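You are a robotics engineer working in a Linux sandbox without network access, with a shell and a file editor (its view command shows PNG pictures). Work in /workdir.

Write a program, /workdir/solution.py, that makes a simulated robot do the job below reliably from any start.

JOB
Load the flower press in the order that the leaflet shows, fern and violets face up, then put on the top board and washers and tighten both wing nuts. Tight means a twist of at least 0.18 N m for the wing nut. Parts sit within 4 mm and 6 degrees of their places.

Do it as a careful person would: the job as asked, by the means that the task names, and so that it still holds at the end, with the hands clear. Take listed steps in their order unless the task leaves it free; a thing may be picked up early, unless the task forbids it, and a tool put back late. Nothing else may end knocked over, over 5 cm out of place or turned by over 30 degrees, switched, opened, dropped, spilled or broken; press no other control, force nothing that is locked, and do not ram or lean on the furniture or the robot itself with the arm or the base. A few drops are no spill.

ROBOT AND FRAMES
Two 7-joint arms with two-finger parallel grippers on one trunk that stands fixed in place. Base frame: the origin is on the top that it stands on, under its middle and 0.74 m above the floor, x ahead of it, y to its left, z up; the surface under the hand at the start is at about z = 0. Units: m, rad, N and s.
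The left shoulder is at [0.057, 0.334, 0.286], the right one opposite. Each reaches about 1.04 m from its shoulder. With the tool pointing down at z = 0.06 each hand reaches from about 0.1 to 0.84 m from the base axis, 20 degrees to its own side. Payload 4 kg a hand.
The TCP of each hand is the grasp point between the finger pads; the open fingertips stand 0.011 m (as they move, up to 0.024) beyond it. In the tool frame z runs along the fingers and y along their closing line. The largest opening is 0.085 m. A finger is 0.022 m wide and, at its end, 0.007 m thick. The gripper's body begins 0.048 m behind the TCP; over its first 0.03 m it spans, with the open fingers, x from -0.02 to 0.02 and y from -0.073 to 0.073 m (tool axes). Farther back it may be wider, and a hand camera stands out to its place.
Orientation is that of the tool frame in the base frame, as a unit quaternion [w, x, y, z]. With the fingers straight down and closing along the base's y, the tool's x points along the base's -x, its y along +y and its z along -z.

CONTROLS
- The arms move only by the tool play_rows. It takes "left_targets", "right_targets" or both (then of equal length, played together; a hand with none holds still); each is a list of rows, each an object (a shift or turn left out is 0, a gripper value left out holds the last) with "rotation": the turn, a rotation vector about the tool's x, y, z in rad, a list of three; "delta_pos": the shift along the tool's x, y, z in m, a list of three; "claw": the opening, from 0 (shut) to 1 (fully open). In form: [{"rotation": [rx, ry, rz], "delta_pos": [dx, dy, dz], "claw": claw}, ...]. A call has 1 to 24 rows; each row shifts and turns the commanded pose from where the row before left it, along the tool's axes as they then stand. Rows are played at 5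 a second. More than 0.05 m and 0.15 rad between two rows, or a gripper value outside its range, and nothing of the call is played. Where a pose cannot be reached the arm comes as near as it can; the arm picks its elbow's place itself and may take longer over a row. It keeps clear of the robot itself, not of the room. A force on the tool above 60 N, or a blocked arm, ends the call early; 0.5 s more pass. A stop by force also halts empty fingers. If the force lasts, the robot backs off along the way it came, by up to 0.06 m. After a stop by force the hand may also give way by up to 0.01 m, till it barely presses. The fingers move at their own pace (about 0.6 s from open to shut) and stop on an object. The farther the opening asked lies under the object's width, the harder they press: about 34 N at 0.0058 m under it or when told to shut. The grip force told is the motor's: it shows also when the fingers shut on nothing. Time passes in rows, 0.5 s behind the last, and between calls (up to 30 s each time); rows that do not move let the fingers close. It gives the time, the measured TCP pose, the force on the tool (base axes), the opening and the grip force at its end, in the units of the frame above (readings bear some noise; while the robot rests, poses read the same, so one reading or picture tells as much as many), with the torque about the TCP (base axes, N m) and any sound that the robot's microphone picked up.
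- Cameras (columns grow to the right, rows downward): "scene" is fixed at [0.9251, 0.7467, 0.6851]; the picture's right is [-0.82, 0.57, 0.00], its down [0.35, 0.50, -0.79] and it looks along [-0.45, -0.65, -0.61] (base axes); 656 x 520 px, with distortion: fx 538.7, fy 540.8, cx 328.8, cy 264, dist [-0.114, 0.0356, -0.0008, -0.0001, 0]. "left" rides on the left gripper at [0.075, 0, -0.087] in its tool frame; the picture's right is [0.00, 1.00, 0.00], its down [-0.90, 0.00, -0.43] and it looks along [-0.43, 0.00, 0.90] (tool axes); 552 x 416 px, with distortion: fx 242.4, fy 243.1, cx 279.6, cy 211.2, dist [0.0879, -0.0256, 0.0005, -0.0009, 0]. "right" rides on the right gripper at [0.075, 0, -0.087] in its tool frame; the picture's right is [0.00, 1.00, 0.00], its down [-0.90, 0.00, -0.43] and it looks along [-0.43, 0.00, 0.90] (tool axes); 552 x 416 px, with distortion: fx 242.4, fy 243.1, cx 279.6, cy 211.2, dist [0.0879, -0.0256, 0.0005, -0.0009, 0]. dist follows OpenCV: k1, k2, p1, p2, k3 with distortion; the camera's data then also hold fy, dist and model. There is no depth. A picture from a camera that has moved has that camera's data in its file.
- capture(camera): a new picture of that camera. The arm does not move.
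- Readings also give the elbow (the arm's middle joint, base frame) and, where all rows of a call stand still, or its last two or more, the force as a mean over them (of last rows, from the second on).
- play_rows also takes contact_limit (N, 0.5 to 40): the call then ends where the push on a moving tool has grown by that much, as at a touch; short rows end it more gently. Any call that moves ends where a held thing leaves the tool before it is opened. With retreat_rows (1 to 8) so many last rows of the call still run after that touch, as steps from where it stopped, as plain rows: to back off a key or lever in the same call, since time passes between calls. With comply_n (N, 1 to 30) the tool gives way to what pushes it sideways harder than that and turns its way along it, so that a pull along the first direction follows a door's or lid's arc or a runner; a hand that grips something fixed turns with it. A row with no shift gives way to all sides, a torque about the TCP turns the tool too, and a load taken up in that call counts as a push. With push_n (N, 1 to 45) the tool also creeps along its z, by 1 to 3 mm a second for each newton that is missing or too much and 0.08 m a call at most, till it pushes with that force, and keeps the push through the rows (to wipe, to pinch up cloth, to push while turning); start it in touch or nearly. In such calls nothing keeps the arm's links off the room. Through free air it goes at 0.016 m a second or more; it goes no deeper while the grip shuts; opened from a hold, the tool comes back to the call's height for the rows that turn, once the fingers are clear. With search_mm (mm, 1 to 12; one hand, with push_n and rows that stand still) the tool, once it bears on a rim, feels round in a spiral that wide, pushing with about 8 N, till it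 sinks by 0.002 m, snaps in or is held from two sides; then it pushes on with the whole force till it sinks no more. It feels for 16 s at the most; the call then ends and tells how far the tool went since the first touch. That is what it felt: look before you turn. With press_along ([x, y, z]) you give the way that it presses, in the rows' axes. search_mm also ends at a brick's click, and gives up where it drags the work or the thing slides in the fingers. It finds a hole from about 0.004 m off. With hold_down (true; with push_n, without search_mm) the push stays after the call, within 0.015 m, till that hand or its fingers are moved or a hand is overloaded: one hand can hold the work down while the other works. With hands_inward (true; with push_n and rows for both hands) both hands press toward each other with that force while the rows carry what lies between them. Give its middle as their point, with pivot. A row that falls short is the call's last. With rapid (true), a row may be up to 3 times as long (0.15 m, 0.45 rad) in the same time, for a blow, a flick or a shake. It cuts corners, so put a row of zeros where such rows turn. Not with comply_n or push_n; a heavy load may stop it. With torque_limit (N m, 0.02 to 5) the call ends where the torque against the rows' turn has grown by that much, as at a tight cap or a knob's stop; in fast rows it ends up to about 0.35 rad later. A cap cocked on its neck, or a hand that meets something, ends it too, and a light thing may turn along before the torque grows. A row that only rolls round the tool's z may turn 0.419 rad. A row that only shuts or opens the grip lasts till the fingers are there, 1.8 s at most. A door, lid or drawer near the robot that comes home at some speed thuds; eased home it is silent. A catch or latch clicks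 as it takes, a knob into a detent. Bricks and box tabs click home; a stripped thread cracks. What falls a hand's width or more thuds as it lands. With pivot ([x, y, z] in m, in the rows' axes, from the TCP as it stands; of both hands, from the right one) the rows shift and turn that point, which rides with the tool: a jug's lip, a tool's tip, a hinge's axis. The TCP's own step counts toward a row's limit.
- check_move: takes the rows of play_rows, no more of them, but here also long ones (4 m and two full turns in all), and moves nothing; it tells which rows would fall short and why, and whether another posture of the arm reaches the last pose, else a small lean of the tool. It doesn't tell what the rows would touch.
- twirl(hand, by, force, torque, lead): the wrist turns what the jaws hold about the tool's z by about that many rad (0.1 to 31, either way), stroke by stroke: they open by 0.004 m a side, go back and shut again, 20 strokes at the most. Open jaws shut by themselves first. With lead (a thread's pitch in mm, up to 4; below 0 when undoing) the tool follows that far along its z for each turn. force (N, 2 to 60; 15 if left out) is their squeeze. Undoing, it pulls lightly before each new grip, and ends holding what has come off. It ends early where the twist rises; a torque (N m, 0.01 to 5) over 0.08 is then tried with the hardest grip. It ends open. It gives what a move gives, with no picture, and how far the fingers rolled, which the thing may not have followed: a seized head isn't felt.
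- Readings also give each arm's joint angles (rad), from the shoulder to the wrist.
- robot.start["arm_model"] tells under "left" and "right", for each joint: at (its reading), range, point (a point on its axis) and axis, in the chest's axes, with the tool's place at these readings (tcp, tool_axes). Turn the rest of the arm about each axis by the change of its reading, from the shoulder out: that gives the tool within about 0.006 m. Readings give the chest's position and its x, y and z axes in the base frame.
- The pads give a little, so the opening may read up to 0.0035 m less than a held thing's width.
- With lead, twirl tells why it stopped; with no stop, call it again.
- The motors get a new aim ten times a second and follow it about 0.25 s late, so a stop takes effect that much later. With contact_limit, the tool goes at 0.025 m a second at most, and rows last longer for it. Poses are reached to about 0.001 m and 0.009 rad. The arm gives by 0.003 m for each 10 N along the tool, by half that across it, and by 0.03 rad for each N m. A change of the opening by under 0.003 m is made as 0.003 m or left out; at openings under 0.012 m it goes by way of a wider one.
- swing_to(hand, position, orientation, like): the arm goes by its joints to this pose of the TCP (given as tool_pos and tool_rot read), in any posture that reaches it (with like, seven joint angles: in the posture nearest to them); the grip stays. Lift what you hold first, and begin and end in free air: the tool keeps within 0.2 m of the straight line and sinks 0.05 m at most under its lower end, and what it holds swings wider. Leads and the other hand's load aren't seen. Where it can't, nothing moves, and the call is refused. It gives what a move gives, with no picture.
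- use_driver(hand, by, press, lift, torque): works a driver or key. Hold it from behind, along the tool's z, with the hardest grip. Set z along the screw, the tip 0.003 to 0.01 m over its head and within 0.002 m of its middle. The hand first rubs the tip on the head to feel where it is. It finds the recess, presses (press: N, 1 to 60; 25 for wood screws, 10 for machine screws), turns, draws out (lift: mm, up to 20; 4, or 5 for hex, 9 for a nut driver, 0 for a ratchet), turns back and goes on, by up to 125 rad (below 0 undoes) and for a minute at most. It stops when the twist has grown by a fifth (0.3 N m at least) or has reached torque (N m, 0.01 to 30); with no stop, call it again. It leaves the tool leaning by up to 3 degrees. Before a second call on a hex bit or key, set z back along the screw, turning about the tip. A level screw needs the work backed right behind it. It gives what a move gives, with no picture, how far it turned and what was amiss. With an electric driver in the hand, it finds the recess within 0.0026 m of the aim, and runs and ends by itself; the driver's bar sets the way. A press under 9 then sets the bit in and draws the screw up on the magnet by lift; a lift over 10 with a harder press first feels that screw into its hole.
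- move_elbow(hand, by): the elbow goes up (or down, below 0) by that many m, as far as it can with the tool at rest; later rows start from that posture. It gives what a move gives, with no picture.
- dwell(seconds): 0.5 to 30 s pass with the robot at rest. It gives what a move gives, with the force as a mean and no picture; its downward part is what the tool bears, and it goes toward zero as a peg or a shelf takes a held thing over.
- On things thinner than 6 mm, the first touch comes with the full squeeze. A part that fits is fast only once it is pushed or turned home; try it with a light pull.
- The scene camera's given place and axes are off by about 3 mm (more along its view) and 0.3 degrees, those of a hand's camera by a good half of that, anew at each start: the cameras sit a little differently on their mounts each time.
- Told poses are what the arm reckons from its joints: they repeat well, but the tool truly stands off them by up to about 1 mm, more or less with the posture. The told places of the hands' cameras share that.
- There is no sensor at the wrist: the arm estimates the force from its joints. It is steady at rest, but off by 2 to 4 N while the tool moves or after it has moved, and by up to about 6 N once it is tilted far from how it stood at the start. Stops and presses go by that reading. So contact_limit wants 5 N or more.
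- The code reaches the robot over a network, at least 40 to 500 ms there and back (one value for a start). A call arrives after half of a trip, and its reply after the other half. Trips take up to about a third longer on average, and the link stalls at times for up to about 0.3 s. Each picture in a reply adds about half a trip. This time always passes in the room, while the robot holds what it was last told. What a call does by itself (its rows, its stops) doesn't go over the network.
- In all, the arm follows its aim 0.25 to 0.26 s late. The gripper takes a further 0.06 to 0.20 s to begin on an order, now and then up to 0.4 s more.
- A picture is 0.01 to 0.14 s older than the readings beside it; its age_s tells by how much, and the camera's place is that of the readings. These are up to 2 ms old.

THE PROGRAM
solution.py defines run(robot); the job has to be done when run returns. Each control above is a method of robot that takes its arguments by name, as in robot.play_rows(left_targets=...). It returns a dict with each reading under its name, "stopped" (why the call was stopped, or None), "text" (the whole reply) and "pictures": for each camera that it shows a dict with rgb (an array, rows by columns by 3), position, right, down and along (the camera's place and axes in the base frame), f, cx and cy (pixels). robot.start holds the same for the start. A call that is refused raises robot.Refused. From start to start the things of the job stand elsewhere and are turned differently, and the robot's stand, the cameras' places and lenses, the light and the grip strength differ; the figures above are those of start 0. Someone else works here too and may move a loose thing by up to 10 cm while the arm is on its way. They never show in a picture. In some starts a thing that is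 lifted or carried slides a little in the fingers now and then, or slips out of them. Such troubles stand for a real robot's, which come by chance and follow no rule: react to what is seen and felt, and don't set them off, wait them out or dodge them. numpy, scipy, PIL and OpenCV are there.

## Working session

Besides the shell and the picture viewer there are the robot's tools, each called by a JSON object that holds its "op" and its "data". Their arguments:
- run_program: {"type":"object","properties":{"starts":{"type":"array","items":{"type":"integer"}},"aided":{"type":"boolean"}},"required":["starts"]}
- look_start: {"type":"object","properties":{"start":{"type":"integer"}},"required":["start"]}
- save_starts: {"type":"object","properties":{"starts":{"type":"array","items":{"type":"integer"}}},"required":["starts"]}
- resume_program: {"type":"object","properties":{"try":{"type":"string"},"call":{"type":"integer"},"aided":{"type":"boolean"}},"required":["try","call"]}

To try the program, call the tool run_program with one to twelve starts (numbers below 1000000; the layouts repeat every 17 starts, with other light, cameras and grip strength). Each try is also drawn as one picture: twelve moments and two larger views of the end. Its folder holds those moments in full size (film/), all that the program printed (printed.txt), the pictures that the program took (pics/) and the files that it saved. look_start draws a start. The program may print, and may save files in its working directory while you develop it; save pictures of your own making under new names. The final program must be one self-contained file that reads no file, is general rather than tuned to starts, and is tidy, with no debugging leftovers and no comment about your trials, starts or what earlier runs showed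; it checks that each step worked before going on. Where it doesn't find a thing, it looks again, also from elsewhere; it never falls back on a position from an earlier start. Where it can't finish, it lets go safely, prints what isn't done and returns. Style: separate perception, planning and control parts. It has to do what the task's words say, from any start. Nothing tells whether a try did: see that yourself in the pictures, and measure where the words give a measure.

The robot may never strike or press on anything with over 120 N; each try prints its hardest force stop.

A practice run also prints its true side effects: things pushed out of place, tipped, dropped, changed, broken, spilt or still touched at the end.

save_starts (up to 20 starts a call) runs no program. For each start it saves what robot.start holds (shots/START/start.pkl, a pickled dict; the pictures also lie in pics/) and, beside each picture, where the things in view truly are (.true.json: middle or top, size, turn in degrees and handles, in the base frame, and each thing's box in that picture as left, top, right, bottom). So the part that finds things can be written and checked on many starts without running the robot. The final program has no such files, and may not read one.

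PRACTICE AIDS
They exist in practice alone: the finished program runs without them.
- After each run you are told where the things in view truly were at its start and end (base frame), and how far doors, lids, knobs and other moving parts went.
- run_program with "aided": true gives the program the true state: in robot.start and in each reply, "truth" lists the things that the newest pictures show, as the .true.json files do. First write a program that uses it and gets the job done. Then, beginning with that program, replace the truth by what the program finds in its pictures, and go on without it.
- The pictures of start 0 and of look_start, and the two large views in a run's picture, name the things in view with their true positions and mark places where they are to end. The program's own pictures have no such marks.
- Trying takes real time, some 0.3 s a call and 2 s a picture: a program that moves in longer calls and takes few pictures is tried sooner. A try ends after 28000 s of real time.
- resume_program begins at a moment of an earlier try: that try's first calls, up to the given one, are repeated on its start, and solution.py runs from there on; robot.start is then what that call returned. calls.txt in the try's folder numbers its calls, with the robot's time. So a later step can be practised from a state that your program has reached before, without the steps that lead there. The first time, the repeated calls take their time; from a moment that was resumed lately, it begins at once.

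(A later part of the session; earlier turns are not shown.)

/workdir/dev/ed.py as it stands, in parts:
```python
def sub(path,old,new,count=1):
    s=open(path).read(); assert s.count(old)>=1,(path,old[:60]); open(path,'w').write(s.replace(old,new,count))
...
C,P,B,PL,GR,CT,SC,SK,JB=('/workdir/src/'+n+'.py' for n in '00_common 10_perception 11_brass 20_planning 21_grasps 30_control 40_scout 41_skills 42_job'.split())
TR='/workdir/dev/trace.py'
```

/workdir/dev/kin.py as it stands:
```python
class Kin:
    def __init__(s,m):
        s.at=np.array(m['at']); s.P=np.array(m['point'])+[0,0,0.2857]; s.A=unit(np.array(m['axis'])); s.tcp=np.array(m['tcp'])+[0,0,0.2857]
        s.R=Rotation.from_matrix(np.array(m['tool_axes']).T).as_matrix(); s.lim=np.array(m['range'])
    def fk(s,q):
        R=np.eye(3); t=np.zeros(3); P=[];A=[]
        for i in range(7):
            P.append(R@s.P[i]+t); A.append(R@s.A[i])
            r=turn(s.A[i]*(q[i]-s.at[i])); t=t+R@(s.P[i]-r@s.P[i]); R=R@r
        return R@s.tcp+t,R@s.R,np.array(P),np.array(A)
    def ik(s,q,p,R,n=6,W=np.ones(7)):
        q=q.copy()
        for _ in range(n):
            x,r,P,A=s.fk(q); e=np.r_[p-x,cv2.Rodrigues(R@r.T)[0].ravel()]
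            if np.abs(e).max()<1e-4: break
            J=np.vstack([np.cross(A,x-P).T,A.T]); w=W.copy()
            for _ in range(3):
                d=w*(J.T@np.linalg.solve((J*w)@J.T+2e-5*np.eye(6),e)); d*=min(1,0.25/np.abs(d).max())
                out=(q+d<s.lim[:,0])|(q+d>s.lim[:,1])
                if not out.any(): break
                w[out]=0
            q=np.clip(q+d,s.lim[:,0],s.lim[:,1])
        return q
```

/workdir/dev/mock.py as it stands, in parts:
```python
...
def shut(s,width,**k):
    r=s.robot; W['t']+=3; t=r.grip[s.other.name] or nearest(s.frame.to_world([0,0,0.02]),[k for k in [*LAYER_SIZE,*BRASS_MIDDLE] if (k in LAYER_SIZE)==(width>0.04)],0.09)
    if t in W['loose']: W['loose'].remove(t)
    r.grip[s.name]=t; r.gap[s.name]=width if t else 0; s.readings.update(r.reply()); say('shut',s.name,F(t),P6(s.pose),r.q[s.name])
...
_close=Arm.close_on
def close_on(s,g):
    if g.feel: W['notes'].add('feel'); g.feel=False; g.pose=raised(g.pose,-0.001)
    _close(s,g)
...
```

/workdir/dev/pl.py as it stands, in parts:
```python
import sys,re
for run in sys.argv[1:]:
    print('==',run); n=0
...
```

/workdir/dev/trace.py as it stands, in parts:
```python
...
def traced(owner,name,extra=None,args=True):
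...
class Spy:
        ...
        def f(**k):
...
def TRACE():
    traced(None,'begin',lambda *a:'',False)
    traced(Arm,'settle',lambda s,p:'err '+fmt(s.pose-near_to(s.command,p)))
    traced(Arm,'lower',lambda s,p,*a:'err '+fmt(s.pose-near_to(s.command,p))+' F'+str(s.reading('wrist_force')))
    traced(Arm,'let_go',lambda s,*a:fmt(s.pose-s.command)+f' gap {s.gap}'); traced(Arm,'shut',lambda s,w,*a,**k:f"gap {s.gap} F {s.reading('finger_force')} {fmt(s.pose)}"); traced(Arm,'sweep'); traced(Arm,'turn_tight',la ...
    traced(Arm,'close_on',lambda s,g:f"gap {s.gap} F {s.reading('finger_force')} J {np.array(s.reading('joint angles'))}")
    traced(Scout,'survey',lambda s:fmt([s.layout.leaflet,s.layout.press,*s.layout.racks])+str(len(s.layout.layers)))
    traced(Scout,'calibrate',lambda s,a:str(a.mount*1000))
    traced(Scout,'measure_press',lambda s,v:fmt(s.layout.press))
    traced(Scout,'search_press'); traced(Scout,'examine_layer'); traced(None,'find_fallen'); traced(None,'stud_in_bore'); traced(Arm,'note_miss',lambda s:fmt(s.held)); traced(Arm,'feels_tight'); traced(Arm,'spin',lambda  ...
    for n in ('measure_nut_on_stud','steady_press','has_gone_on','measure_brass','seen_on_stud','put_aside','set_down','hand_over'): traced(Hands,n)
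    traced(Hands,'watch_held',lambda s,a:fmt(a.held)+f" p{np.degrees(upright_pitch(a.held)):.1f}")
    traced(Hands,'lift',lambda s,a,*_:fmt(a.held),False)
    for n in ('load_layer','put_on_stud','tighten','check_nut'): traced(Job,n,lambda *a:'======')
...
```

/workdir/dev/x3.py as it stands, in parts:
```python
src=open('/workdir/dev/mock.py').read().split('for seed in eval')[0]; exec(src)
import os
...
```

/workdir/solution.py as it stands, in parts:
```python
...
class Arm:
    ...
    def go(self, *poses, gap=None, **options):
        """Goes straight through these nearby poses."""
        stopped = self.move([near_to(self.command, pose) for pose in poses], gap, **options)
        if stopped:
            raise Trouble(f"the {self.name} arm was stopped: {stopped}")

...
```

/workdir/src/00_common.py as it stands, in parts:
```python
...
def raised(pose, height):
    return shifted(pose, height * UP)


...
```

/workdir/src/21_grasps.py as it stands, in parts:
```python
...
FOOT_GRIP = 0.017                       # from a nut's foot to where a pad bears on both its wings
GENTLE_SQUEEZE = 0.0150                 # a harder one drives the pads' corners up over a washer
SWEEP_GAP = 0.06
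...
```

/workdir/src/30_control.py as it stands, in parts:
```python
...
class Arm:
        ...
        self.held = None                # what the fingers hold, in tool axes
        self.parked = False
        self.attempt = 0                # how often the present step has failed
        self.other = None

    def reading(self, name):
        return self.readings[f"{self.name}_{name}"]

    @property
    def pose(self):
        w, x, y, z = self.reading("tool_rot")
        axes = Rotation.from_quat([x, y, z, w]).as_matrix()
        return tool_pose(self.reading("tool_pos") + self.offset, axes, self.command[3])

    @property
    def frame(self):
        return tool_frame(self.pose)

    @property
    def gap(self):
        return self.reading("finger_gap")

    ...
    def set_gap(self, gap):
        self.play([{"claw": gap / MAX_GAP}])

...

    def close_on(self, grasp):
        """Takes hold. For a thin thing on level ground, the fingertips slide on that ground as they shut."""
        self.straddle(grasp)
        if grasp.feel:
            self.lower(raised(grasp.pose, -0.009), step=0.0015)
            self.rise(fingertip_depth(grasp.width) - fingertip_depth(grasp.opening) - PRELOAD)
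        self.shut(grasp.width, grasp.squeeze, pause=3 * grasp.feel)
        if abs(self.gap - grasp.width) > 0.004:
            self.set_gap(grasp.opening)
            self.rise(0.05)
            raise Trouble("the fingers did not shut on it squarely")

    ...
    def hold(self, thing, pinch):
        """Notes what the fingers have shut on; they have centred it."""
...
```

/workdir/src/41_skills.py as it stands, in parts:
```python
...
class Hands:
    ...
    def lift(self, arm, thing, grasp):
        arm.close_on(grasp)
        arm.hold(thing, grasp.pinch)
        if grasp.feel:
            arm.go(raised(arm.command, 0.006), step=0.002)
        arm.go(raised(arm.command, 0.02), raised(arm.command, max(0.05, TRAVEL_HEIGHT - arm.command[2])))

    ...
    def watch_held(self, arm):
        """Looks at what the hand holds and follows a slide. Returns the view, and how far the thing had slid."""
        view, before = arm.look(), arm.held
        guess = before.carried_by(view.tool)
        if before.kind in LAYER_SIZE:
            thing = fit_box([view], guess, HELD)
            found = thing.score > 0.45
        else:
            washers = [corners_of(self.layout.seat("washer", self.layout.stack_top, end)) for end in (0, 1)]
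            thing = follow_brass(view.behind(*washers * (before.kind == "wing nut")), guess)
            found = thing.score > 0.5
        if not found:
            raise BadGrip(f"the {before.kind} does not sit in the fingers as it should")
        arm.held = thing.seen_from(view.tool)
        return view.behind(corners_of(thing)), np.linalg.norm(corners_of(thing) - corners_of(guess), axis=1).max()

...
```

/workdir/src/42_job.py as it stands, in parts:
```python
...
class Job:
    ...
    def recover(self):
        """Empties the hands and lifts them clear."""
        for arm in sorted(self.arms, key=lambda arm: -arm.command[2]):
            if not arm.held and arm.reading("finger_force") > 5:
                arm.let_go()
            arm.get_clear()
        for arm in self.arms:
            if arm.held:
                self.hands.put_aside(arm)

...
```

View /workdir/dev/a.png

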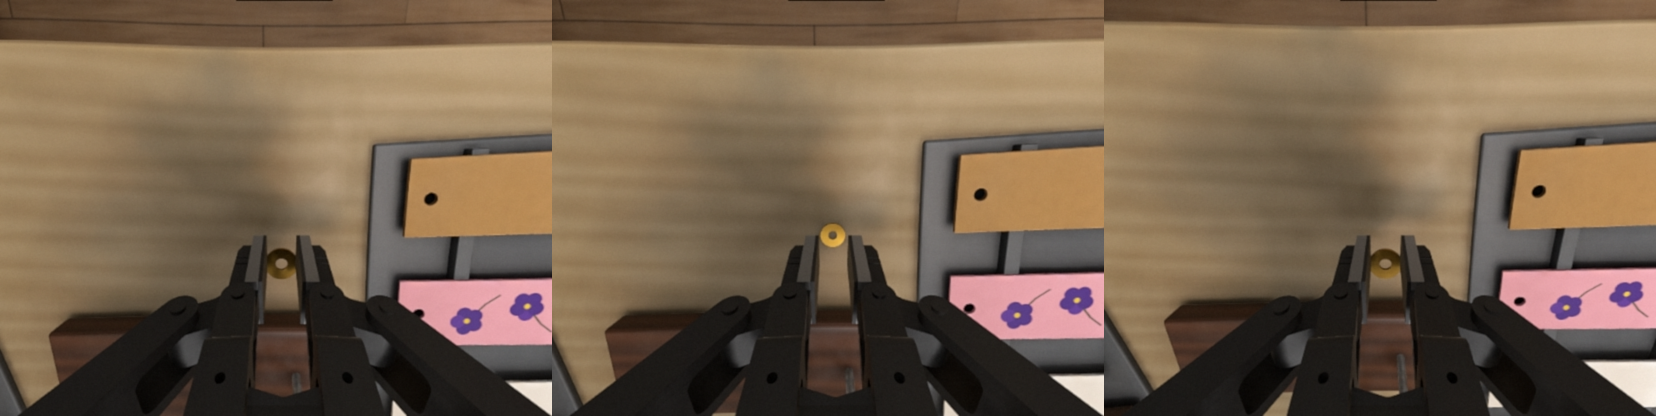

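```bash
cd /workdir; cat dev/ed.py; python3 - <<'E'
exec(open('/workdir/dev/ed.py').read())
sub(GR,'GENTLE_SQUEEZE = 0.0150                 # a harder one drives the pads\' corners up over a washer','GENTLE_SQUEEZE = 0.0142                 # a harder one may flip a washer that the pads ride up on')
sub(CT,'''    def close_on(self, grasp):
        """Takes hold. For a thin thing on level ground, the fingertips slide on that ground as they shut."""''','''    def close_on(self, grasp, thing):
        """Takes hold. For a thin thing on level ground, the fingertips slide on that ground as they shut."""''')
sub(CT,'''        if abs(self.gap - grasp.width) > 0.004:
            self.set_gap(grasp.opening)
''','''        self.hold(thing, grasp.pinch)
        if grasp.feel:
            self.go(raised(self.command, 0.006), step=0.002)
        if abs(self.gap - grasp.width) > 0.004 or not self.grips:
            self.held = None
            self.set_gap(grasp.opening)
''')
sub(CT,'''    @property
    def twist(self):''','''    @property
    def grips(self):
        return self.reading("finger_force") > 3

    @property
    def twist(self):''')
sub(SK,'''        arm.close_on(grasp)
        arm.hold(thing, grasp.pinch)
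        if grasp.feel:
            arm.go(raised(arm.command, 0.006), step=0.002)
''','''        arm.close_on(grasp, thing)
''')
sub(SK,'''        if not found:
            raise BadGrip''','''        if not (found and arm.grips):
            raise BadGrip''')
sub(JB,'arm.reading("finger_force") > 5','arm.grips')
sub(TR,"traced(Arm,'close_on',lambda s,g:","traced(Arm,'close_on',lambda s,g,*_:")
E
cat dev/mock.py; cat dev/mall.sh; cat dev/exp6.py; cat dev/plan.py
```

```text
def sub(path,old,new,count=1):
    s=open(path).read(); assert s.count(old)>=1,(path,old[:60]); open(path,'w').write(s.replace(old,new,count))
def between(path,a,b,new):
    s=open(path).read(); i=s.index(a); j=s.index(b,i+1) if b else len(s); open(path,'w').write(s[:i]+new+s[j:])
C,P,B,PL,GR,CT,SC,SK,JB=('/workdir/src/'+n+'.py' for n in '00_common 10_perception 11_brass 20_planning 21_grasps 30_control 40_scout 41_skills 42_job'.split())
TR='/workdir/dev/trace.py'
"""Kinematic stand-in for the robot with true perception: exercises planning only. usage: mock.py layouts seeds [-v]"""
exec(open('/workdir/dev/env.py').read()); exec(open('/workdir/dev/kin.py').read())
import io,contextlib,traceback
V='-v' in sys.argv; W={}
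def say(*a):
    if V: print(f"{W['t']:6.1f}",*a)
def P6(p): return f"{p[:3]*1000}{np.degrees(p[3:])}"
class Refused(Exception): pass
class Robot:
    Refused=Refused
    def __init__(s,st):
        s.K={a:Kin(st['arm_model'][a]) for a in SIDES}; s.q={a:np.array(st[a+'_joint angles']) for a in SIDES}
        s.cmd={a:s.K[a].fk(s.q[a])[:2] for a in SIDES}; s.gap={a:0.085 for a in SIDES}; s.grip={a:None for a in SIDES}; s.start={**st,**s.reply()}
    def reply(s,stopped=None):
        r=dict(stopped=stopped,text='',time_s=W['t'])
        for a in SIDES:
            x,R,Pt,_=s.K[a].fk(s.q[a]); qq=Rotation.from_matrix(R).as_quat()
            r.update({a+'_tool_pos':x,a+'_tool_rot':[qq[3],*qq[:3]],a+'_finger_gap':s.gap[a],a+'_finger_force':20.*bool(s.grip[a]),a+'_joint angles':s.q[a].tolist(),a+'_elbow':Pt[3],a+'_wrist_torque':[0,0,0.]})
        return r
    def balls(s,a,q):
        x,R,Pt,_=s.K[a].fk(q); h=hand_spheres(s.gap[a]); root=shoulder(SIDES[a]); wr=x-HAND_LENGTH*R[:,2]
        pts=np.vstack([x+h[:,:3]@R.T,np.linspace(wr,Pt[3],8),np.linspace(Pt[3],root,10),np.linspace(root,root*[1,1,0],7)])
        return pts,np.r_[h[:,3],np.full(25,0.046)]
    def run_rows(s,a,rows,real):
        p,R=s.cmd[a]; q=s.q[a]; o='left' if a=='right' else 'right'; op,orad=s.balls(o,s.q[o])
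        for i,row in enumerate(rows):
            d=np.array(row.get('delta_pos',[0,0,0.])); r=np.array(row.get('rotation',[0,0,0.]))
            if real:
                W['t']+=0.2
                assert np.linalg.norm(d)<=0.05 and (np.linalg.norm(r)<=0.15 or not d.any() and not r[:2].any() and abs(r[2])<0.419)
                if 'claw' in row and (not s.grip[a] or row['claw']*0.085>s.gap[a]): s.gap[a]=max(row['claw']*0.085,W.get('hub',0))
            if not d.any() and not r.any(): continue
            n=int(np.ceil(max(np.linalg.norm(d)/0.03,np.linalg.norm(r)/0.1,1e-3))); p0,R0=p,R
            for k in range(1,n+1):
                p,R=p0+R0@d*k/n,R0@turn(r*k/n); q1=s.K[a].ik(q,p,R); x,Rr,*_=s.K[a].fk(q1); why=None
                pts,rad=s.balls(a,q1)
                if np.linalg.norm(x-p)>0.005 or np.linalg.norm(cv2.Rodrigues(R@Rr.T)[0])>0.03: why=f'out of reach {q1}'
                elif (np.linalg.norm(pts[4:,None]-op[4:],axis=2)-rad[4:,None]-orad[4:]).min()<0.004: why='meets the other arm'
                elif (capsule_distance(pts,np.array([-.01,0,0]),np.array([-.1,0,.9]),0.03)-rad).min()<0.005: why='meets the pole'
                if why:
                    if real: s.q[a]=q; s.cmd[a]=s.K[a].fk(q)[:2]
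                    return why
                q=q1
                if real:
                    c=(leaflet_distance(pts[:-7],W['leaflet'])-rad[:-7]).min()
                    if c<0.004: W['notes'].add(f'LEAFLET {a} {c*1000:.0f}'[:12]); say('LEAFLET',c,np.argmin(leaflet_distance(pts[:-7],W['leaflet'])-rad[:-7]),x)
                    W['ymax']=max(W['ymax'],(np.abs(pts[:,1])+rad)[pts[:,2]-rad<0.28].max())
                    if abs(q[0])>2.2 and abs(q[2])>2.2: W['notes'].add('flip'+a[0])
            if real and s.grip[a] and W['slip'] and x[2]>0.1 and W['rng'].random()<W['slip'] and np.hypot(x[0]-0.45,x[1])<0.35 and not all(s.grip.values()):
                s.q[a]=q; s.cmd[a]=(p,R); drop(s,a); return 'the held thing left the tool'
        if real: s.q[a]=q; s.cmd[a]=(p,R)
    def play_rows(s,**k):
        a='left' if 'left_targets' in k else 'right'; W['t']+=0.8; assert 0<len(k[a+'_targets'])<=24
        why=s.run_rows(a,k[a+'_targets'],True)
        if why: say('   STOP',a,why)
        return s.reply(why)
    def check_move(s,**k):
        a='left' if 'left_targets' in k else 'right'; W['t']+=0.3; rows=k[a+'_targets']; assert len(rows)<=24; W['checks']+=1
        if sum(np.linalg.norm(r['delta_pos']) for r in rows)>4 or sum(np.linalg.norm(r['rotation']) for r in rows)>4*np.pi: raise Refused('too long')
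        why=s.run_rows(a,rows,False)
        if why: say('   check',a,why)
        return dict(text=why or 'every row is in reach')
    def move_elbow(s,hand,by):
        K=s.K[hand]; q=s.q[hand]; z0=K.fk(q)[2][3,2]; W['t']+=2
        for _ in range(60):
            x,R,Pt,A=K.fk(q); n=np.linalg.svd(np.vstack([np.cross(A,x-Pt).T,A.T]))[2][-1]
            c=max((K.ik(np.clip(q+sg*0.06*n,*K.lim.T),*s.cmd[hand]) for sg in (1,-1)),key=lambda c:K.fk(c)[2][3,2])
            if K.fk(c)[2][3,2]<=Pt[3,2]+1e-5 or Pt[3,2]>z0+by: break
            q=c
        s.q[hand]=q; say('   elbow',hand,by,q); return s.reply()
    def swing_to(s,hand,position,orientation,like):
        w,*v=orientation; s.cmd[hand]=(np.array(position),Rotation.from_quat([*v,w]).as_matrix()); old=s.q[hand]
        s.q[hand]=s.K[hand].ik(np.array(like),*s.cmd[hand],60); W['t']+=3; say('   swing',hand,old,s.q[hand]); W['swings']+=1; return s.reply()
    def dwell(s,seconds): W['t']+=seconds+0.3; return s.reply()
    def capture(s,camera): W['t']+=0.6; return dict(pictures={camera:camera})
class View:
    def __init__(s,cam):
        s.tool=None; s.eye=np.array([0.92,0.75,0.68]); s.along=unit(np.array([-.45,-.65,-.61]))
        if cam!='scene':
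            s.tool=Body(*W['robot'].K[cam].fk(W['robot'].q[cam])[:2]); s.eye=s.tool.to_world(CAMERA_OFFSET); s.along=s.tool.axes@CAMERA_AXIS
    def behind(s,*a): return s
    def shows(s,p): return unit(p-s.eye)@s.along>0.75
def cp(b,score=1.0): return Body(b.position.copy(),b.axes.copy(),b.kind,score)
def lay(t,flat=False):
    L=Layout(press=W['press'],racks=W['racks'],stack=W['stack'])
    if t.kind=='wing nut' and (t.tilt>SELF_RIGHTING or flat):
        t.axes=Rotation.from_euler('ZXY',[np.arctan2(t.axes[1,0],t.axes[0,0]),np.pi/2*(1 if np.cross(t.axes[:,0],t.axes[:,2])[2]<0 else -1),0]).as_matrix()
    else: t.axes=turn_z(t.yaw)
    c=corners_of(t); h=L.ground_height(c if t.kind not in LAYER_SIZE else t.to_world([(x,y,0) for x in np.linspace(-.08,.08,30) for y in (-.02,0,.02)]))
    t.position=t.position+(h.max()-c[:,2].min())*UP
def drop(r,a):
    t=r.grip[a]; r.grip[a]=None; x,R=r.cmd[a]; rng=W['rng']
    for k in range(100):
        t.position=x+rng.normal(0,0.03+0.001*k,3); t.axes=turn_z(rng.uniform(0,7)); big=t.kind in LAYER_SIZE
        pts=corners_of(t)*[1,1,0]
        if leaflet_distance(pts,W['leaflet']).min()>0.015 and box_distance(np.linspace(pts[0],pts[-1],9),W['press'],[.098,.038,.05]).min()>0.03*big+0.012 and all(apart(t,o)>0.07 for o in W['loose']): break
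    lay(t,rng.random()<0.7); W['loose'].append(t); say('DROP',F(t)); W['notes'].add('drop')
def nearest(p,kinds,d=0.14):
    c=[t for t in W['loose'] if t.kind in kinds and np.linalg.norm((t.position-p)[:2])<d]
    return min(c,key=lambda t:np.linalg.norm(t.position-p)) if c else None
def seen(p,kinds,d=0.14): t=nearest(p,kinds,d); return t and cp(t)
def look(s): s.robot.capture(s.name); return View(s.name)
Arm.look=look
def survey(s):
    next(s.overviews()); L=s.layout; L.press=cp(W['press']); L.leaflet=W['leaflet']; L.racks=[cp(r) for r in W['racks']]; L.floor=0; L.layers[:]=[cp(t) for t in W['loose'] if t.kind in LAYER_SIZE]
    return ['vent card','fern blotter','cover blotter','vent card','violet blotter','cover blotter','vent card','top board']
Scout.survey=survey
def recognise_box(views,leaflet,guess,*a): return cp(W['press']) if guess.kind=='press base' else seen(guess.position,[guess.kind])
def fit_mount(*a): return np.full(6,1e-9)
def fit_box(v,g,*a,**k): return cp(g)
def shows_its_print(*a): return True
def find_boxes(view,leaflet,kind,*a): return [cp(t) for t in W['loose'] if t.kind==kind and view.shows(t.position)]
def find_fallen(v,l,g): return seen(g.position,[g.kind])
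def fit_brass(v,p): return seen(p,BRASS_MIDDLE)
Scout.measure_press=lambda s,v: True
Scout.pinpoint_stud=lambda *a: None
def note_stacked(s,v,kind):
    ok=len(W['stack'])>len(s.layout.stack); s.layout.stack+=[kind]*ok; return ok
Scout.note_stacked=note_stacked
Scout.brass_spots=lambda s,v,h=0: [Lead(middle_of(t)-BRASS_MIDDLE[t.kind],np.eye(3),t.kind,1.0) for t in W['loose'] if t.kind in BRASS_MIDDLE and v.shows(t.position)]
Hands.watch_held=lambda s,a:(a.look(),0.0)
Hands.has_gone_on=lambda *a: True
def seen_on_stud(s,views,kind,end):
    if (kind,end) in W['fitted']: return s.layout.seat(kind,s.layout.stack_top+(kind!='washer')*(0.002 if end in W['tight'] else 0.008),end,W['rng'].uniform(0,3))
Hands.seen_on_stud=seen_on_stud
def shut(s,width,**k):
    r=s.robot; W['t']+=3; t=r.grip[s.other.name] or nearest(s.frame.to_world([0,0,0.02]),[k for k in [*LAYER_SIZE,*BRASS_MIDDLE] if (k in LAYER_SIZE)==(width>0.04)],0.09)
    if t in W['loose']: W['loose'].remove(t)
    r.grip[s.name]=t; r.gap[s.name]=width if t else 0; s.readings.update(r.reply()); say('shut',s.name,F(t),P6(s.pose),r.q[s.name])
Arm.shut=shut
_let=Arm.let_go
def let_go(s,*a):
    r=s.robot; t=r.grip[s.name]; r.grip[s.name]=None
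    if t and s.held and not r.grip[s.other.name]:
        b=s.held.carried_by(s.frame); t.position,t.axes=b.position,b.axes; ends=[e for e in (0,1) if np.linalg.norm((studs_of(W['press'])[e]-b.position)[:2])<0.004]
        if t.kind in LAYER_SIZE and apart(t,W['press'])<0.004: W['stack'].append(t.kind)
        elif t.kind not in LAYER_SIZE and ends: W['fitted'].append((t.kind,ends[0]))
        else: lay(t); W['loose'].append(t)
        say('let go',s.name,F(t),P6(s.pose))
    _let(s,*a)
Arm.let_go=let_go
_close=Arm.close_on
def close_on(s,g):
    if g.feel: W['notes'].add('feel'); g.feel=False; g.pose=raised(g.pose,-0.001)
    _close(s,g)
Arm.close_on=close_on
_sweep=Arm.sweep
def sweep(s,a,b):
    _sweep(s,a,b); t=nearest(a[:3],BRASS_MIDDLE,0.04); W['notes'].add('sweep')
    if t: t.position=t.position+0.7*(b-a)[:3]; lay(t)
Arm.sweep=sweep
def turn_tight(s,first):
    last=s.command[3]-first; W['hub']=0.0137
    for k in range(3):
        if k and s.spin(-np.pi,NUT_GAP) or s.spin(s.command[3]-last+FEELING_TURN*(k==2),0.0): W['hub']=0; raise Trouble('stroke stopped')
    W['hub']=0; W['t']+=90; W['tight'].append(int(np.argmin(np.linalg.norm(studs_of(W['press'])-s.pose[:3],axis=1)))); say('tight',s.name)
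Arm.turn_tight=turn_tight
_begin=begin
def begin(*a,**k):
    who=sys._getframe(1).f_code.co_name
    try: o=_begin(*a,**k)
    except NoWay: say('!! begin',who); W['notes'].add('NoWay:'+who); raise
    say('begin',who,o.arm.name,P6(o.free[0]),f'c{o.cost:.0f}',o.arm.robot.q[o.arm.name]); return o
def trial(s,seed):
    rng=np.random.default_rng(100*s+seed); st=pickle.load(open(f'/workdir/shots/{s+17*(seed%2)}/start.pkl','rb')); T=truth(s); W.clear()
    W.update(t=0.,rng=rng,notes=set(),stack=[],fitted=[],tight=[],loose=[],checks=0,swings=0,ymax=0,slip=0.02*(seed>=100))
    L=LAYS[s]; W.update(press=cp(L.press),racks=L.racks,leaflet=L.leaflet)
    if seed: W['press']=W['press'].moved([*rng.normal(0,0.004,2),0],[0,0,rng.normal(0,0.04)])
    for t in T:
        c=np.array(t['centre']); y=np.radians(t['yaw'])
        if t['name'] in LAYER_SIZE: W['loose'].append(Body.level(*c[:2],RAIL_TOP+LAYER_SIZE[t['name']][2],y,t['name']))
        elif t['name']=='washer': W['loose'].append(Body.level(*c[:2],PEG_COLLAR,0,'washer'))
        elif t['name']=='wing nut':
            b=Body.level(*c[:2],0.006,y+(c[2]<0.0155)*(rng.uniform(0,7) if seed else 0),'wing nut'); lay(b,c[2]<0.0155); W['loose'].append(b)
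    if s==16 and sum(t.kind=='washer' for t in W['loose'])<2: W['loose'].append(Body.level(0.165,-0.235,PEG_COLLAR,0,'washer'))
    r=W['robot']=Robot(st); out=io.StringIO(); t0=time.process_time()
    with contextlib.redirect_stdout(sys.stdout if V else out):
        try: run(r)
        except Exception: traceback.print_exc(file=sys.stdout)
    lines=out.getvalue().strip().split('\n'); ok=len(set(W['tight']))==2
    print(s,seed,'ok ' if ok else 'BAD',f"t{W['t']:.0f} cpu{time.process_time()-t0:.0f} chk{W['checks']} sw{W['swings']} y{W['ymax']:.2f}",sorted(W['notes']),[l[:60] for l in dict.fromkeys(lines) if not l.startswith(('Done','Giving')) and 'slipped' not in l][-4:],flush=True)
try: LAYS={k:Layout(press=Body(*a),leaflet=Body(*b),racks=[Body(*r) for r in c]) for k,(a,b,c) in pickle.load(open('/workdir/dev/lays.pkl','rb')).items()}
except FileNotFoundError:
    MV=View; exec(open('/workdir/src/10_perception.py').read().split('# Perception: the leaflet')[0]); u=lambda b:(b.position,b.axes,b.kind)
    pickle.dump({s:(u(L.press),u(L.leaflet),[u(r) for r in L.racks]) for s in range(17) for L in [layout_of(s)]},open('/workdir/dev/lays.pkl','wb')); sys.exit()
for seed in eval(sys.argv[2]):
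    for s in eval(sys.argv[1]): trial(s,seed)
#!/bin/bash
export OMP_NUM_THREADS=1 OPENBLAS_NUM_THREADS=1
cd /workdir; python3 dev/mock.py "range(0,17,2)" "$1" > /tmp/m0.txt 2>&1 & python3 dev/mock.py "range(1,17,2)" "$1" > /tmp/m1.txt 2>&1; wait; cat /tmp/m0.txt /tmp/m1.txt | sort -n -s | cut -c1-230

# ---- dev: skip strokes / inject drops ----
def which():
    p=np.array(G['job'].scout.robot.start['left_tool_pos']); return min(IDS,key=lambda s:np.linalg.norm(p-IDS[s]))
def inject(h,arm):
    kind=arm.held.kind
    if kind not in PLAN.get(which(),()) or G.get(kind): return
    G[kind]=1; L=h.layout; n=unit(L.leaflet.axes[:,2]*[1,1,0]); spot=L.leaflet.position+(0.34 if kind in LAYER_SIZE else 0.31)*n
    poses=[pose_for(arm.held,Body.level(*spot[:2],0.03,L.leaflet.yaw+t)) for t in (0.2,0.2+np.pi)]
    o=begin(ranked([Option(arm,[raised(p,0.08)],[p]) for p in poses])); arm.go(o.work[0]); arm.let_go(); arm.rise(0.08); T('INJECTED',kind,spot)
    raise Trouble('injected drop')
_pl,_pb,_tt,_mn=Hands.place_layer,Hands.place_brass,Arm.turn_tight,Hands.measure_nut_on_stud
def place_layer(h,arm): inject(h,arm); _pl(h,arm)
def place_brass(h,arm,end): inject(h,arm); _pb(h,arm,end)
def turn_tight(s,first):
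    if 'full' in PLAN.get(which(),()): return _tt(s,first)
    G['fake']=1
def measure_nut_on_stud(h,w,end):
    n=_mn(h,w,end)
    if G.pop('fake',0): n.position[2]-=0.008
    return n
Hands.place_layer,Hands.place_brass,Arm.turn_tight,Hands.measure_nut_on_stud=place_layer,place_brass,turn_tight,measure_nut_on_stud
PLAN={14:['full'],12:['full'],0:['cover blotter','washer'],5:['washer','vent card','wing nut'],16:['fern blotter']}
```

```bash
cd /workdir; python3 - <<'E'
exec(open('/workdir/dev/ed.py').read())
M='/workdir/dev/mock.py'
sub(M,'def shut(s,width,**k):','def shut(s,width,*a,**k):')
sub(M,'def close_on(s,g):','def close_on(s,g,t):'); sub(M,'    _close(s,g)','    _close(s,g,t)')
X='/workdir/dev/exp6.py'
sub(X,"    G['fake']=1\n","    G['fake']=1\n")
sub(X,"    if G.pop('fake',0): n.position[2]-=0.008","    import sys\n    if G.get('fake') and 'check_nut' in [f.name for f in traceback.extract_stack()]: n.position[2]-=0.008")
E
cat src/40_scout.py; (dev/mall.sh "[0]" > /tmp/mall0.txt 2>&1 &)
```

```text
# ======================================================================================
# The job: looking for things
# ======================================================================================

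STRAYING = 0.11                         # how far beyond the racks a lost thing is looked for
SURVEY_SPOTS = [np.array([x, y, 0.0]) for x in (0.45, 0.2, 0.7) for y in (0.0, 0.32, -0.32)]


class Scout:
    """Moves the cameras to find things, and keeps the layout up to date."""

    def __init__(self, robot, arms, layout):
        self.robot, self.arms, self.layout = robot, arms, layout
        self.brass = []                 # washers and nuts that still lie about

    def view_of(self, target, distance):
        options = [Option(arm, [viewpoint(target, distance, yaw, pitch)], cost=20 * abs(pitch - 0.3))
                   for arm in self.arms for yaw in ALL_YAWS[::2] for pitch in (0.44, 0.2, -0.1)]
        return begin(ranked(options)).arm.look()

    def overviews(self, near=SURVEY_SPOTS[0]):
        """Yields pictures of the table: the scene camera's, then the hands' from one place after another."""
        for arm in self.arms:
            arm.park()
        yield View(self.robot.capture(camera="scene")["pictures"]["scene"])
        near = near * [1, 1, 0]
        others = [spot for spot in SURVEY_SPOTS if np.linalg.norm(spot - near) > 0.1]
        for spot in [near, *sorted(others, key=lambda spot: np.linalg.norm(spot - near))]:
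            with suppress(NoWay):
                yield self.view_of(spot, 0.40 + 0.5 * self.layout.floor)

    def survey(self):
        """Finds the leaflet, the racks, the press and the layers. Returns the layers' order."""
        layout, order = self.layout, None
        kinds = [kind for kind, count in LAYER_COUNT.items() for _ in range(count)]
        for view in self.overviews():
            if order is None:
                leaflet = find_leaflet(view)
                if leaflet.score > 0.65:
                    layout.leaflet, layout.floor = leaflet, 0.0
                    reading, doubt = read_leaflet(view, leaflet, kinds)
                    order = reading if doubt < 3.5 else None
            self.note_boxes(view)
            if order and layout.press and len(layout.racks) == 2:
                return order
        raise Trouble("the leaflet, the press or a rack is not to be seen")

    def note_boxes(self, view):
        layout = self.layout
        for rack in find_boxes(view, layout.leaflet, "rack", RACK_SIZE[2], 2, (*LAYER_SIZE, "wood", "dark")):
            if rack.score > 0.68 and all(apart(rack, known) > 0.2 for known in layout.racks):
                layout.racks.append(fit_box([view], rack))
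        if layout.press is None:
            for press in find_boxes(view, layout.leaflet, "press base", BASE_SIZE[2], 3):
                if press.score > 0.68 and not self.rack_under(press):
                    layout.press = fit_box([view], press)
                    break
        for kind, count in LAYER_COUNT.items():
            for layer in find_boxes(view, layout.leaflet, kind, RAIL_TOP + LAYER_SIZE[kind][2], count + 2):
                known = [other for other in layout.layers if other.kind == kind]
                if (layer.score > 0.5 and self.rack_under(layer) and len(known) < count
                        and all(apart(layer, other) > 0.04 for other in layout.layers)):
                    layer = fit_box([view], layer)
                    layout.layers += [layer] if layer.score > 0.4 else []
        for rack in layout.racks:
            if sum(rack.to_local(layer.position)[0] for layer in layout.layers if self.rack_under(layer) is rack) < 0:
                rack.axes = rack.axes @ turn_z(np.pi)

    def rack_under(self, thing):
        return next((rack for rack in self.layout.racks
                     if (np.abs(rack.to_local(thing.position)[:2]) < np.array(RACK_SIZE[:2]) / 2).all()), None)

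    def calibrate(self, arm):
        """Learns how a hand's camera sits, by looking at the press from two opposite sides."""
        for _ in range(3):
            press = self.layout.press
            lookouts = [press_lookout(press, press.yaw + turned) for turned in (0, np.pi)] + cross_lookouts(press)[:2]
            option = begin(ranked([Option(arm, [a, b], cost=30 * np.cos(a[3] - b[3]))
                                   for a, b in itertools.permutations(lookouts, 2)]))
            views = [arm.look()]
            arm.travel(option.free[1])
            views.append(arm.look())
            found = [recognise_box([view], self.layout.leaflet, press, LYING + [0, 0, 0.005, 0, 0, 0]) for view in views]
            if all(found) and apart(*found) < 0.012:
                guess = Body.level(*found[1].position[:2], BASE_SIZE[2], found[1].yaw, press.kind)
                arm.mount = fit_mount(views, guess)
                self.layout.press = fit_box(views, guess)
                return
            self.search_press()
        raise Trouble("the press base is not to be seen from close by")

    def search_press(self):
        layout = self.layout
        for view in self.overviews(layout.press.position):
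            found = find_boxes(view, layout.leaflet, "press base", BASE_SIZE[2], 3, map(material_of, layout.stack))
            found = [press for press in found if press.score > 0.55 and apart(press, layout.press) < 0.15]
            if found:
                layout.press = Body.level(*found[0].position, layout.press.yaw + wrap(found[0].yaw - layout.press.yaw, np.pi),
                                          "press base")
                return
        raise Trouble("the press is not to be seen")

    def measure_press(self, view):
        """Updates the press's place from a view from above. Returns whether the view was good for that."""
        layout, before = self.layout, self.layout.press
        closed = "top board" in layout.stack

        def fitted(guess):
            layout.press = Body.level(*guess.position, before.yaw + wrap(guess.yaw - before.yaw, np.pi), before.kind)
            covered = ([layout.space_of("wing nut", end) for end in (0, 1)] if closed
                       else [corners_of(layout.top_of_press)] * bool(layout.stack))
            guess = Body(layout.press.position, layout.press.axes, "closed press" if closed else before.kind)
            press = fit_box([view.behind(*covered)], guess, LYING + [0, 0, 0.0005, 0, 0, 0], 0.006)
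            layout.press = Body.level(*press.position[:2], BASE_SIZE[2], press.yaw, before.kind, press.score)
            return press.score > (0.45 if apart(press, before) < 0.002 else 0.6)

        if fitted(before):
            return apart(layout.press, before) < 0.004 or fitted(layout.press)
        nearby = find_boxes(view, layout.leaflet, before.kind, BASE_SIZE[2], 2, map(material_of, layout.stack))
        if not any(apart(guess, before) < 0.14 and fitted(guess) for guess in nearby):
            layout.press = before
        return False

    def view_press(self):
        press = self.layout.press
        return begin(ranked([Option(arm, [press_lookout(press, press.yaw + turned)], gap=0.07)
                             for arm in self.arms for turned in (0, np.pi)])).arm.look()

    def locate_press(self):
        """Measures the press with an empty hand's camera. Returns the last view."""
        for _ in range(4):
            before, view = self.layout.press, self.view_press()
            if self.measure_press(view):
                return view
            if self.layout.press is before:
                self.search_press()
        raise Trouble("the press is not to be seen from close by")

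    def note_stacked(self, view, kind):
        """Adds a layer of this kind to the stack if the view shows it lying flat on top. Returns whether it does."""
        layout, press = self.layout, self.layout.press
        layout.stack.append(kind)
        check = has_its_colour if kind == "top board" else lies_at
        if self.measure_press(view) and check(view, layout.top_of_press):
            return True
        layout.stack.pop()
        layout.press = press
        return False

    def pinpoint_stud(self, view, end, has_washer):
        """Corrects the closed press's place by a close view of one stud, or of the washer on it."""
        layout = self.layout
        guess = stud = layout.seat("stud", STUD_TOP, end)
        if has_washer:
            guess = layout.seat("washer", layout.stack_top, end)
            patch = Patch(view.behind(corners_of(stud)), middle_of(guess))
        else:
            patch = Patch(view, middle_of(stud), steel_evidence)
        found = refine_brass([patch], guess, np.array([0.001, 0.001, 0, 0, 0, 0]))
        if found.score > 0.4 and apart(found, guess) < 0.0025:
            layout.press.position = layout.press.position + found.position - guess.position
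        return found

    def search_layer(self, kind, near):
        """Yields places where a layer of this kind may lie, other than the known ones."""
        layout = self.layout
        tried = [layer for layer in layout.layers if layer.kind == kind]
        for view in self.overviews(near):
            found = [box for top in (0.01, 0.045) for box in find_boxes(view, layout.leaflet, kind, top, 5)]
            for layer in sorted(found, key=lambda layer: -layer.score):
                offsets = [np.cross(other.position - view.eye, unit(layer.position - view.eye)) for other in tried]
                if (layer.score > 0.45 and layout.overhang(layer.position) < STRAYING
                        and all(np.linalg.norm(offset) > 0.02 for offset in offsets)):
                    tried.append(layer)
                    yield layer

    def examine_layer(self, guess):
        """Measures a layer that may lie anyhow, from two places."""
        options = []
        for yaw in guess.yaw + ALL_YAWS[::3]:
            middle, aside = viewpoint(guess.position + 0.05 * heading(yaw), 0.28, yaw, 0.2), heading(yaw + np.pi / 2)
            options += [Option(arm, [shifted(middle, side * aside) for side in (0.05, -0.05)], gap=MAX_GAP)
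                        for arm in self.arms]
        option = begin(ranked(options))
        views = [option.arm.look()]
        option.arm.travel(option.free[1])
        layer = find_fallen(views + [option.arm.look()], self.layout.leaflet, guess)
        if layer is None:
            raise NotThere(f"no {guess.kind} lies where one was expected")
        return layer

    def brass_spots(self, view, height=0.012):
        """Leads to the loose brass parts that a view shows on the table, on the racks and on the top board."""
        layout, board = self.layout, self.layout.top_of_press
        grounds = ("table", "rack", *LAYER_SIZE)
        view = view.behind(*layout.fitted_spaces())
        spots = [spot for spot in find_brass(view.behind(corners_of(board)), layout.leaflet, height, grounds)
                 if layout.overhang(spot.position) < STRAYING * (spot.score > 0.65) + 0.01]
        if view.tool:
            spots += [spot for spot in find_brass(view, layout.leaflet, layout.stack_top + 0.005, (*grounds, "wood"))
                      if box_distance(spot.position, board, [0.1, 0.032, 0.02]) < 0]
        return spots

    def note_brass(self, view, dismissed=()):
        """Adds what this view shows to the leads, but for places that are known or have been looked at."""
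        self.brass += [spot for spot in self.brass_spots(view)
                       if spot.score > 0.4 and all(apart(spot, known) > 0.02 for known in [*self.brass, *dismissed])]

    def survey_racks(self):
        """Measures the emptied racks from close by and notes the brass parts on and round them."""
        for index, rack in enumerate(self.layout.racks):
            with suppress(NoWay):
                view = self.view_of(rack.to_world([-0.05, 0, 0]), 0.36)
                rack = fit_box([view], rack, reach=0.02)
                if rack.score > 0.4:
                    self.layout.racks[index] = rack
                self.note_brass(view)

    def search_brass(self, kind, near):
        """Yields places where a washer or a wing nut may lie: those on the press first, then the likeliest."""
        def rank(spot):
            on_press = spot.position[2] > BASE_SIZE[2]
            return (spot.kind != kind) - 2 * on_press - spot.score + np.linalg.norm(spot.position - near)

        tried = []
        for view in itertools.chain([None], self.overviews(near)):
            if view:
                self.note_brass(view, tried)
            for spot in sorted(self.brass, key=rank):
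                if spot in self.brass and spot not in tried and (spot.kind == kind or isinstance(spot, Lead)):
                    tried.append(spot)
                    yield spot
```

```bash
cd /workdir; sed -n 1,140p src/20_planning.py; grep -il "someone\|moved by\|was moved" runs/0*/printed.txt runs/0*/calls.txt | head
```

```text
# ======================================================================================
# Planning: what the arms can reach, what they would touch, and the way between two poses
# ======================================================================================

UPPER_ARM, FOREARM, HAND_LENGTH = 0.421, 0.3145, 0.3095
REACH_RANGE = (0.262, 0.726)        # shoulder to wrist
WRIST_BEND_RANGE = (0.25, 1.95)
LEAST_BENDS = np.array([0.07, 0.18])    # with shoulder or wrist any straighter, the joints may flip over
ROW_SHIFT, ROW_TURN = 0.045, 0.14
TRAVEL_HEIGHT = 0.115
HIGH_TRAVEL = 0.36


def shoulder(side):
    return np.array([0.058, 0.333 * side, 0.286])


def hand_spheres(gap):
    """Spheres (x, y, z, radius) round the hand in tool axes; the first four are the fingers."""
    tip = fingertip_depth(gap)
    spheres = [(0, s * (gap / 2 + 0.003), tip - back, 0.012) for s in (1, -1) for back in (0.010, 0.030)]
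    for s in (1, -1):
        spheres += [(0, s * (gap / 2 + 0.012), -0.035, 0.021), (0, s * (0.036 + 0.2 * gap), -0.062, 0.022),
                    (-0.039, s * 0.012, -0.096, 0.021), (0.060, s * 0.027, -0.153, 0.024)]
    spheres += [(0.080, 0, -0.099, 0.021), (0, 0, -0.100, 0.041), (0, 0, -0.135, 0.041)]
    spheres += [(0, 0, -back, 0.047) for back in (0.18, 0.22, 0.265, HAND_LENGTH)]
    return np.array(spheres)


def reference_posture(side, poses):
    """Elbow, wrist, reach, wrist bend and hand roll for these poses, with the elbow straight up."""
    axes = tool_axes(poses)
    along = axes[:, :, 2]
    wrist = poses[:, :3] - HAND_LENGTH * along
    reach = np.linalg.norm(wrist - shoulder(side), axis=1)
    out = unit(wrist - shoulder(side))
    span = np.clip(reach, 0.11, UPPER_ARM + FOREARM - 1e-4)
    ahead = (UPPER_ARM ** 2 - FOREARM ** 2 + span ** 2) / (2 * span)
    above = np.sqrt(np.maximum(UPPER_ARM ** 2 - ahead ** 2, 0))
    elbow = shoulder(side) + out * ahead[:, None] + unit(UP - out * out[:, 2:]) * above[:, None]
    forearm = unit(wrist - elbow)
    bend = np.arccos(np.clip(np.sum(forearm * along, axis=1), -1, 1))
    hinge = unit(np.cross(forearm, along))
    roll = side * np.arctan2(-np.sum(np.cross(hinge, axes[:, :, 1]) * along, axis=1),
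                             np.sum(hinge * axes[:, :, 1], axis=1))
    return elbow, wrist, reach, bend, roll


def reach_strain(side, pose):
    """A cost that grows where the arm is nearly stretched out or folded up."""
    reach = reference_posture(side, pose[None])[2][0]
    return 400 * max(0.0, reach - 0.66, 0.32 - reach) + 2000 * max(0.0, reach - 0.712)


class Kinematics:
    """Predicts an arm's joint angles: they follow the tool by the smallest change that does it."""

    def __init__(self, model, chest):
        self.at, self.limits = np.array(model["at"]), np.transpose(model["range"])
        self.points, self.hinges = np.add(chest, model["point"]), unit(np.array(model["axis"]))
        self.tool = Body(np.add(chest, model["tcp"]), Rotation.from_matrix(np.transpose(model["tool_axes"])).as_matrix())

    def forward(self, joints):
        """The tool's frame, a point on each joint's axis, and these axes."""
        link, points, hinges = Body(np.zeros(3), np.eye(3)), [], []
        for point, hinge, angle in zip(self.points, self.hinges, joints - self.at):
            points.append(link.to_world(point))
            hinges.append(link.axes @ hinge)
            axes = link.axes @ turn(angle * hinge)
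            link = Body(points[-1] - axes @ point, axes)
        return self.tool.carried_by(link), np.array(points), np.array(hinges)

    def solve(self, joints, goal):
        """The joint angles near these that put the tool at goal, and the elbow's place; None if there are none."""
        for _ in range(8):
            tool, points, hinges = self.forward(joints)
            error = np.concatenate([goal.position - tool.position, cv2.Rodrigues(goal.axes @ tool.axes.T)[0].ravel()])
            if np.abs(error).max() < 0.002:
                return joints, points[3]
            jacobian = np.vstack([np.cross(hinges, tool.position - points).T, hinges.T])
            for _ in range(2):
                step = jacobian.T @ np.linalg.solve(jacobian @ jacobian.T + 2e-5 * np.eye(6), error)
                jacobian = jacobian * ((joints + step > self.limits[0]) & (joints + step < self.limits[1]))
            joints = np.clip(joints + step * min(1.0, 0.25 / np.abs(step).max()), *self.limits)
        return None

    def follow(self, joints, poses):
        """The joint angles after these poses and the elbow's place at each; None if the arm would not get along."""
        least, elbows = np.where(joints[[1, 5]] > 0, np.minimum(LEAST_BENDS, joints[[1, 5]] - 0.02), -np.inf), []
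        for position, axes in zip(poses[:, :3], tool_axes(poses)):
            solution = self.solve(joints, Body(position, axes))
            if solution is None or (solution[0][[1, 5]] < least).any():
                return None
            joints = solution[0]
            elbows.append(solution[1])
        return joints, np.array(elbows)


def capsule_distance(points, a, b, radius):
    share = np.clip((points - a) @ (b - a) / max((b - a) @ (b - a), 1e-12), 0, 1)
    return np.linalg.norm(points - a - share[..., None] * (b - a), axis=-1) - radius


def box_distance(points, body, half_size):
    excess = np.abs(body.to_local(points)) - half_size
    return np.linalg.norm(np.maximum(excess, 0), axis=-1) + np.minimum(excess.max(axis=-1), 0)


def leaflet_distance(points, leaflet):
    """Distance to the wedge that the leaning leaflet and its foot take up."""
    on_sheet = leaflet.to_local(points)
    back = -(points - leaflet.position) @ unit(leaflet.axes[:, 2] * [1, 1, 0])
    across = np.abs(on_sheet[..., 0]) - LEAFLET_WIDTH / 2
    profile = np.maximum.reduce([on_sheet[..., 2], on_sheet[..., 1] - LEAFLET_LENGTH, -back, back - 0.195,
                                 points[..., 2] - LEAFLET_LENGTH * np.cos(LEAFLET_LEAN)])
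    return np.hypot(np.maximum(across, 0), np.maximum(profile, 0)) + np.minimum(np.maximum(across, profile), 0)


@dataclass
class Layout:
    """What is known of the table, as far as the hands have to keep clear of it."""
    press: Body = None
    leaflet: Body = None
    racks: list = field(default_factory=list)
    layers: list = field(default_factory=list)      # those that still lie about
    stack: list = field(default_factory=list)       # the kinds of those on the press
    fitted: list = field(default_factory=list)      # (kind, end) of the brass parts on the studs
    pegs: list = field(default_factory=list)        # the tops of the washers' pegs
    floor: float = 0.0                              # the hands stay above this height

    @property
    def stack_top(self):
        return BASE_SIZE[2] + sum(LAYER_SIZE[kind][2] - SETTLING for kind in self.stack)

    @property
    def top_of_press(self):
        if not self.stack:
            return self.press
```

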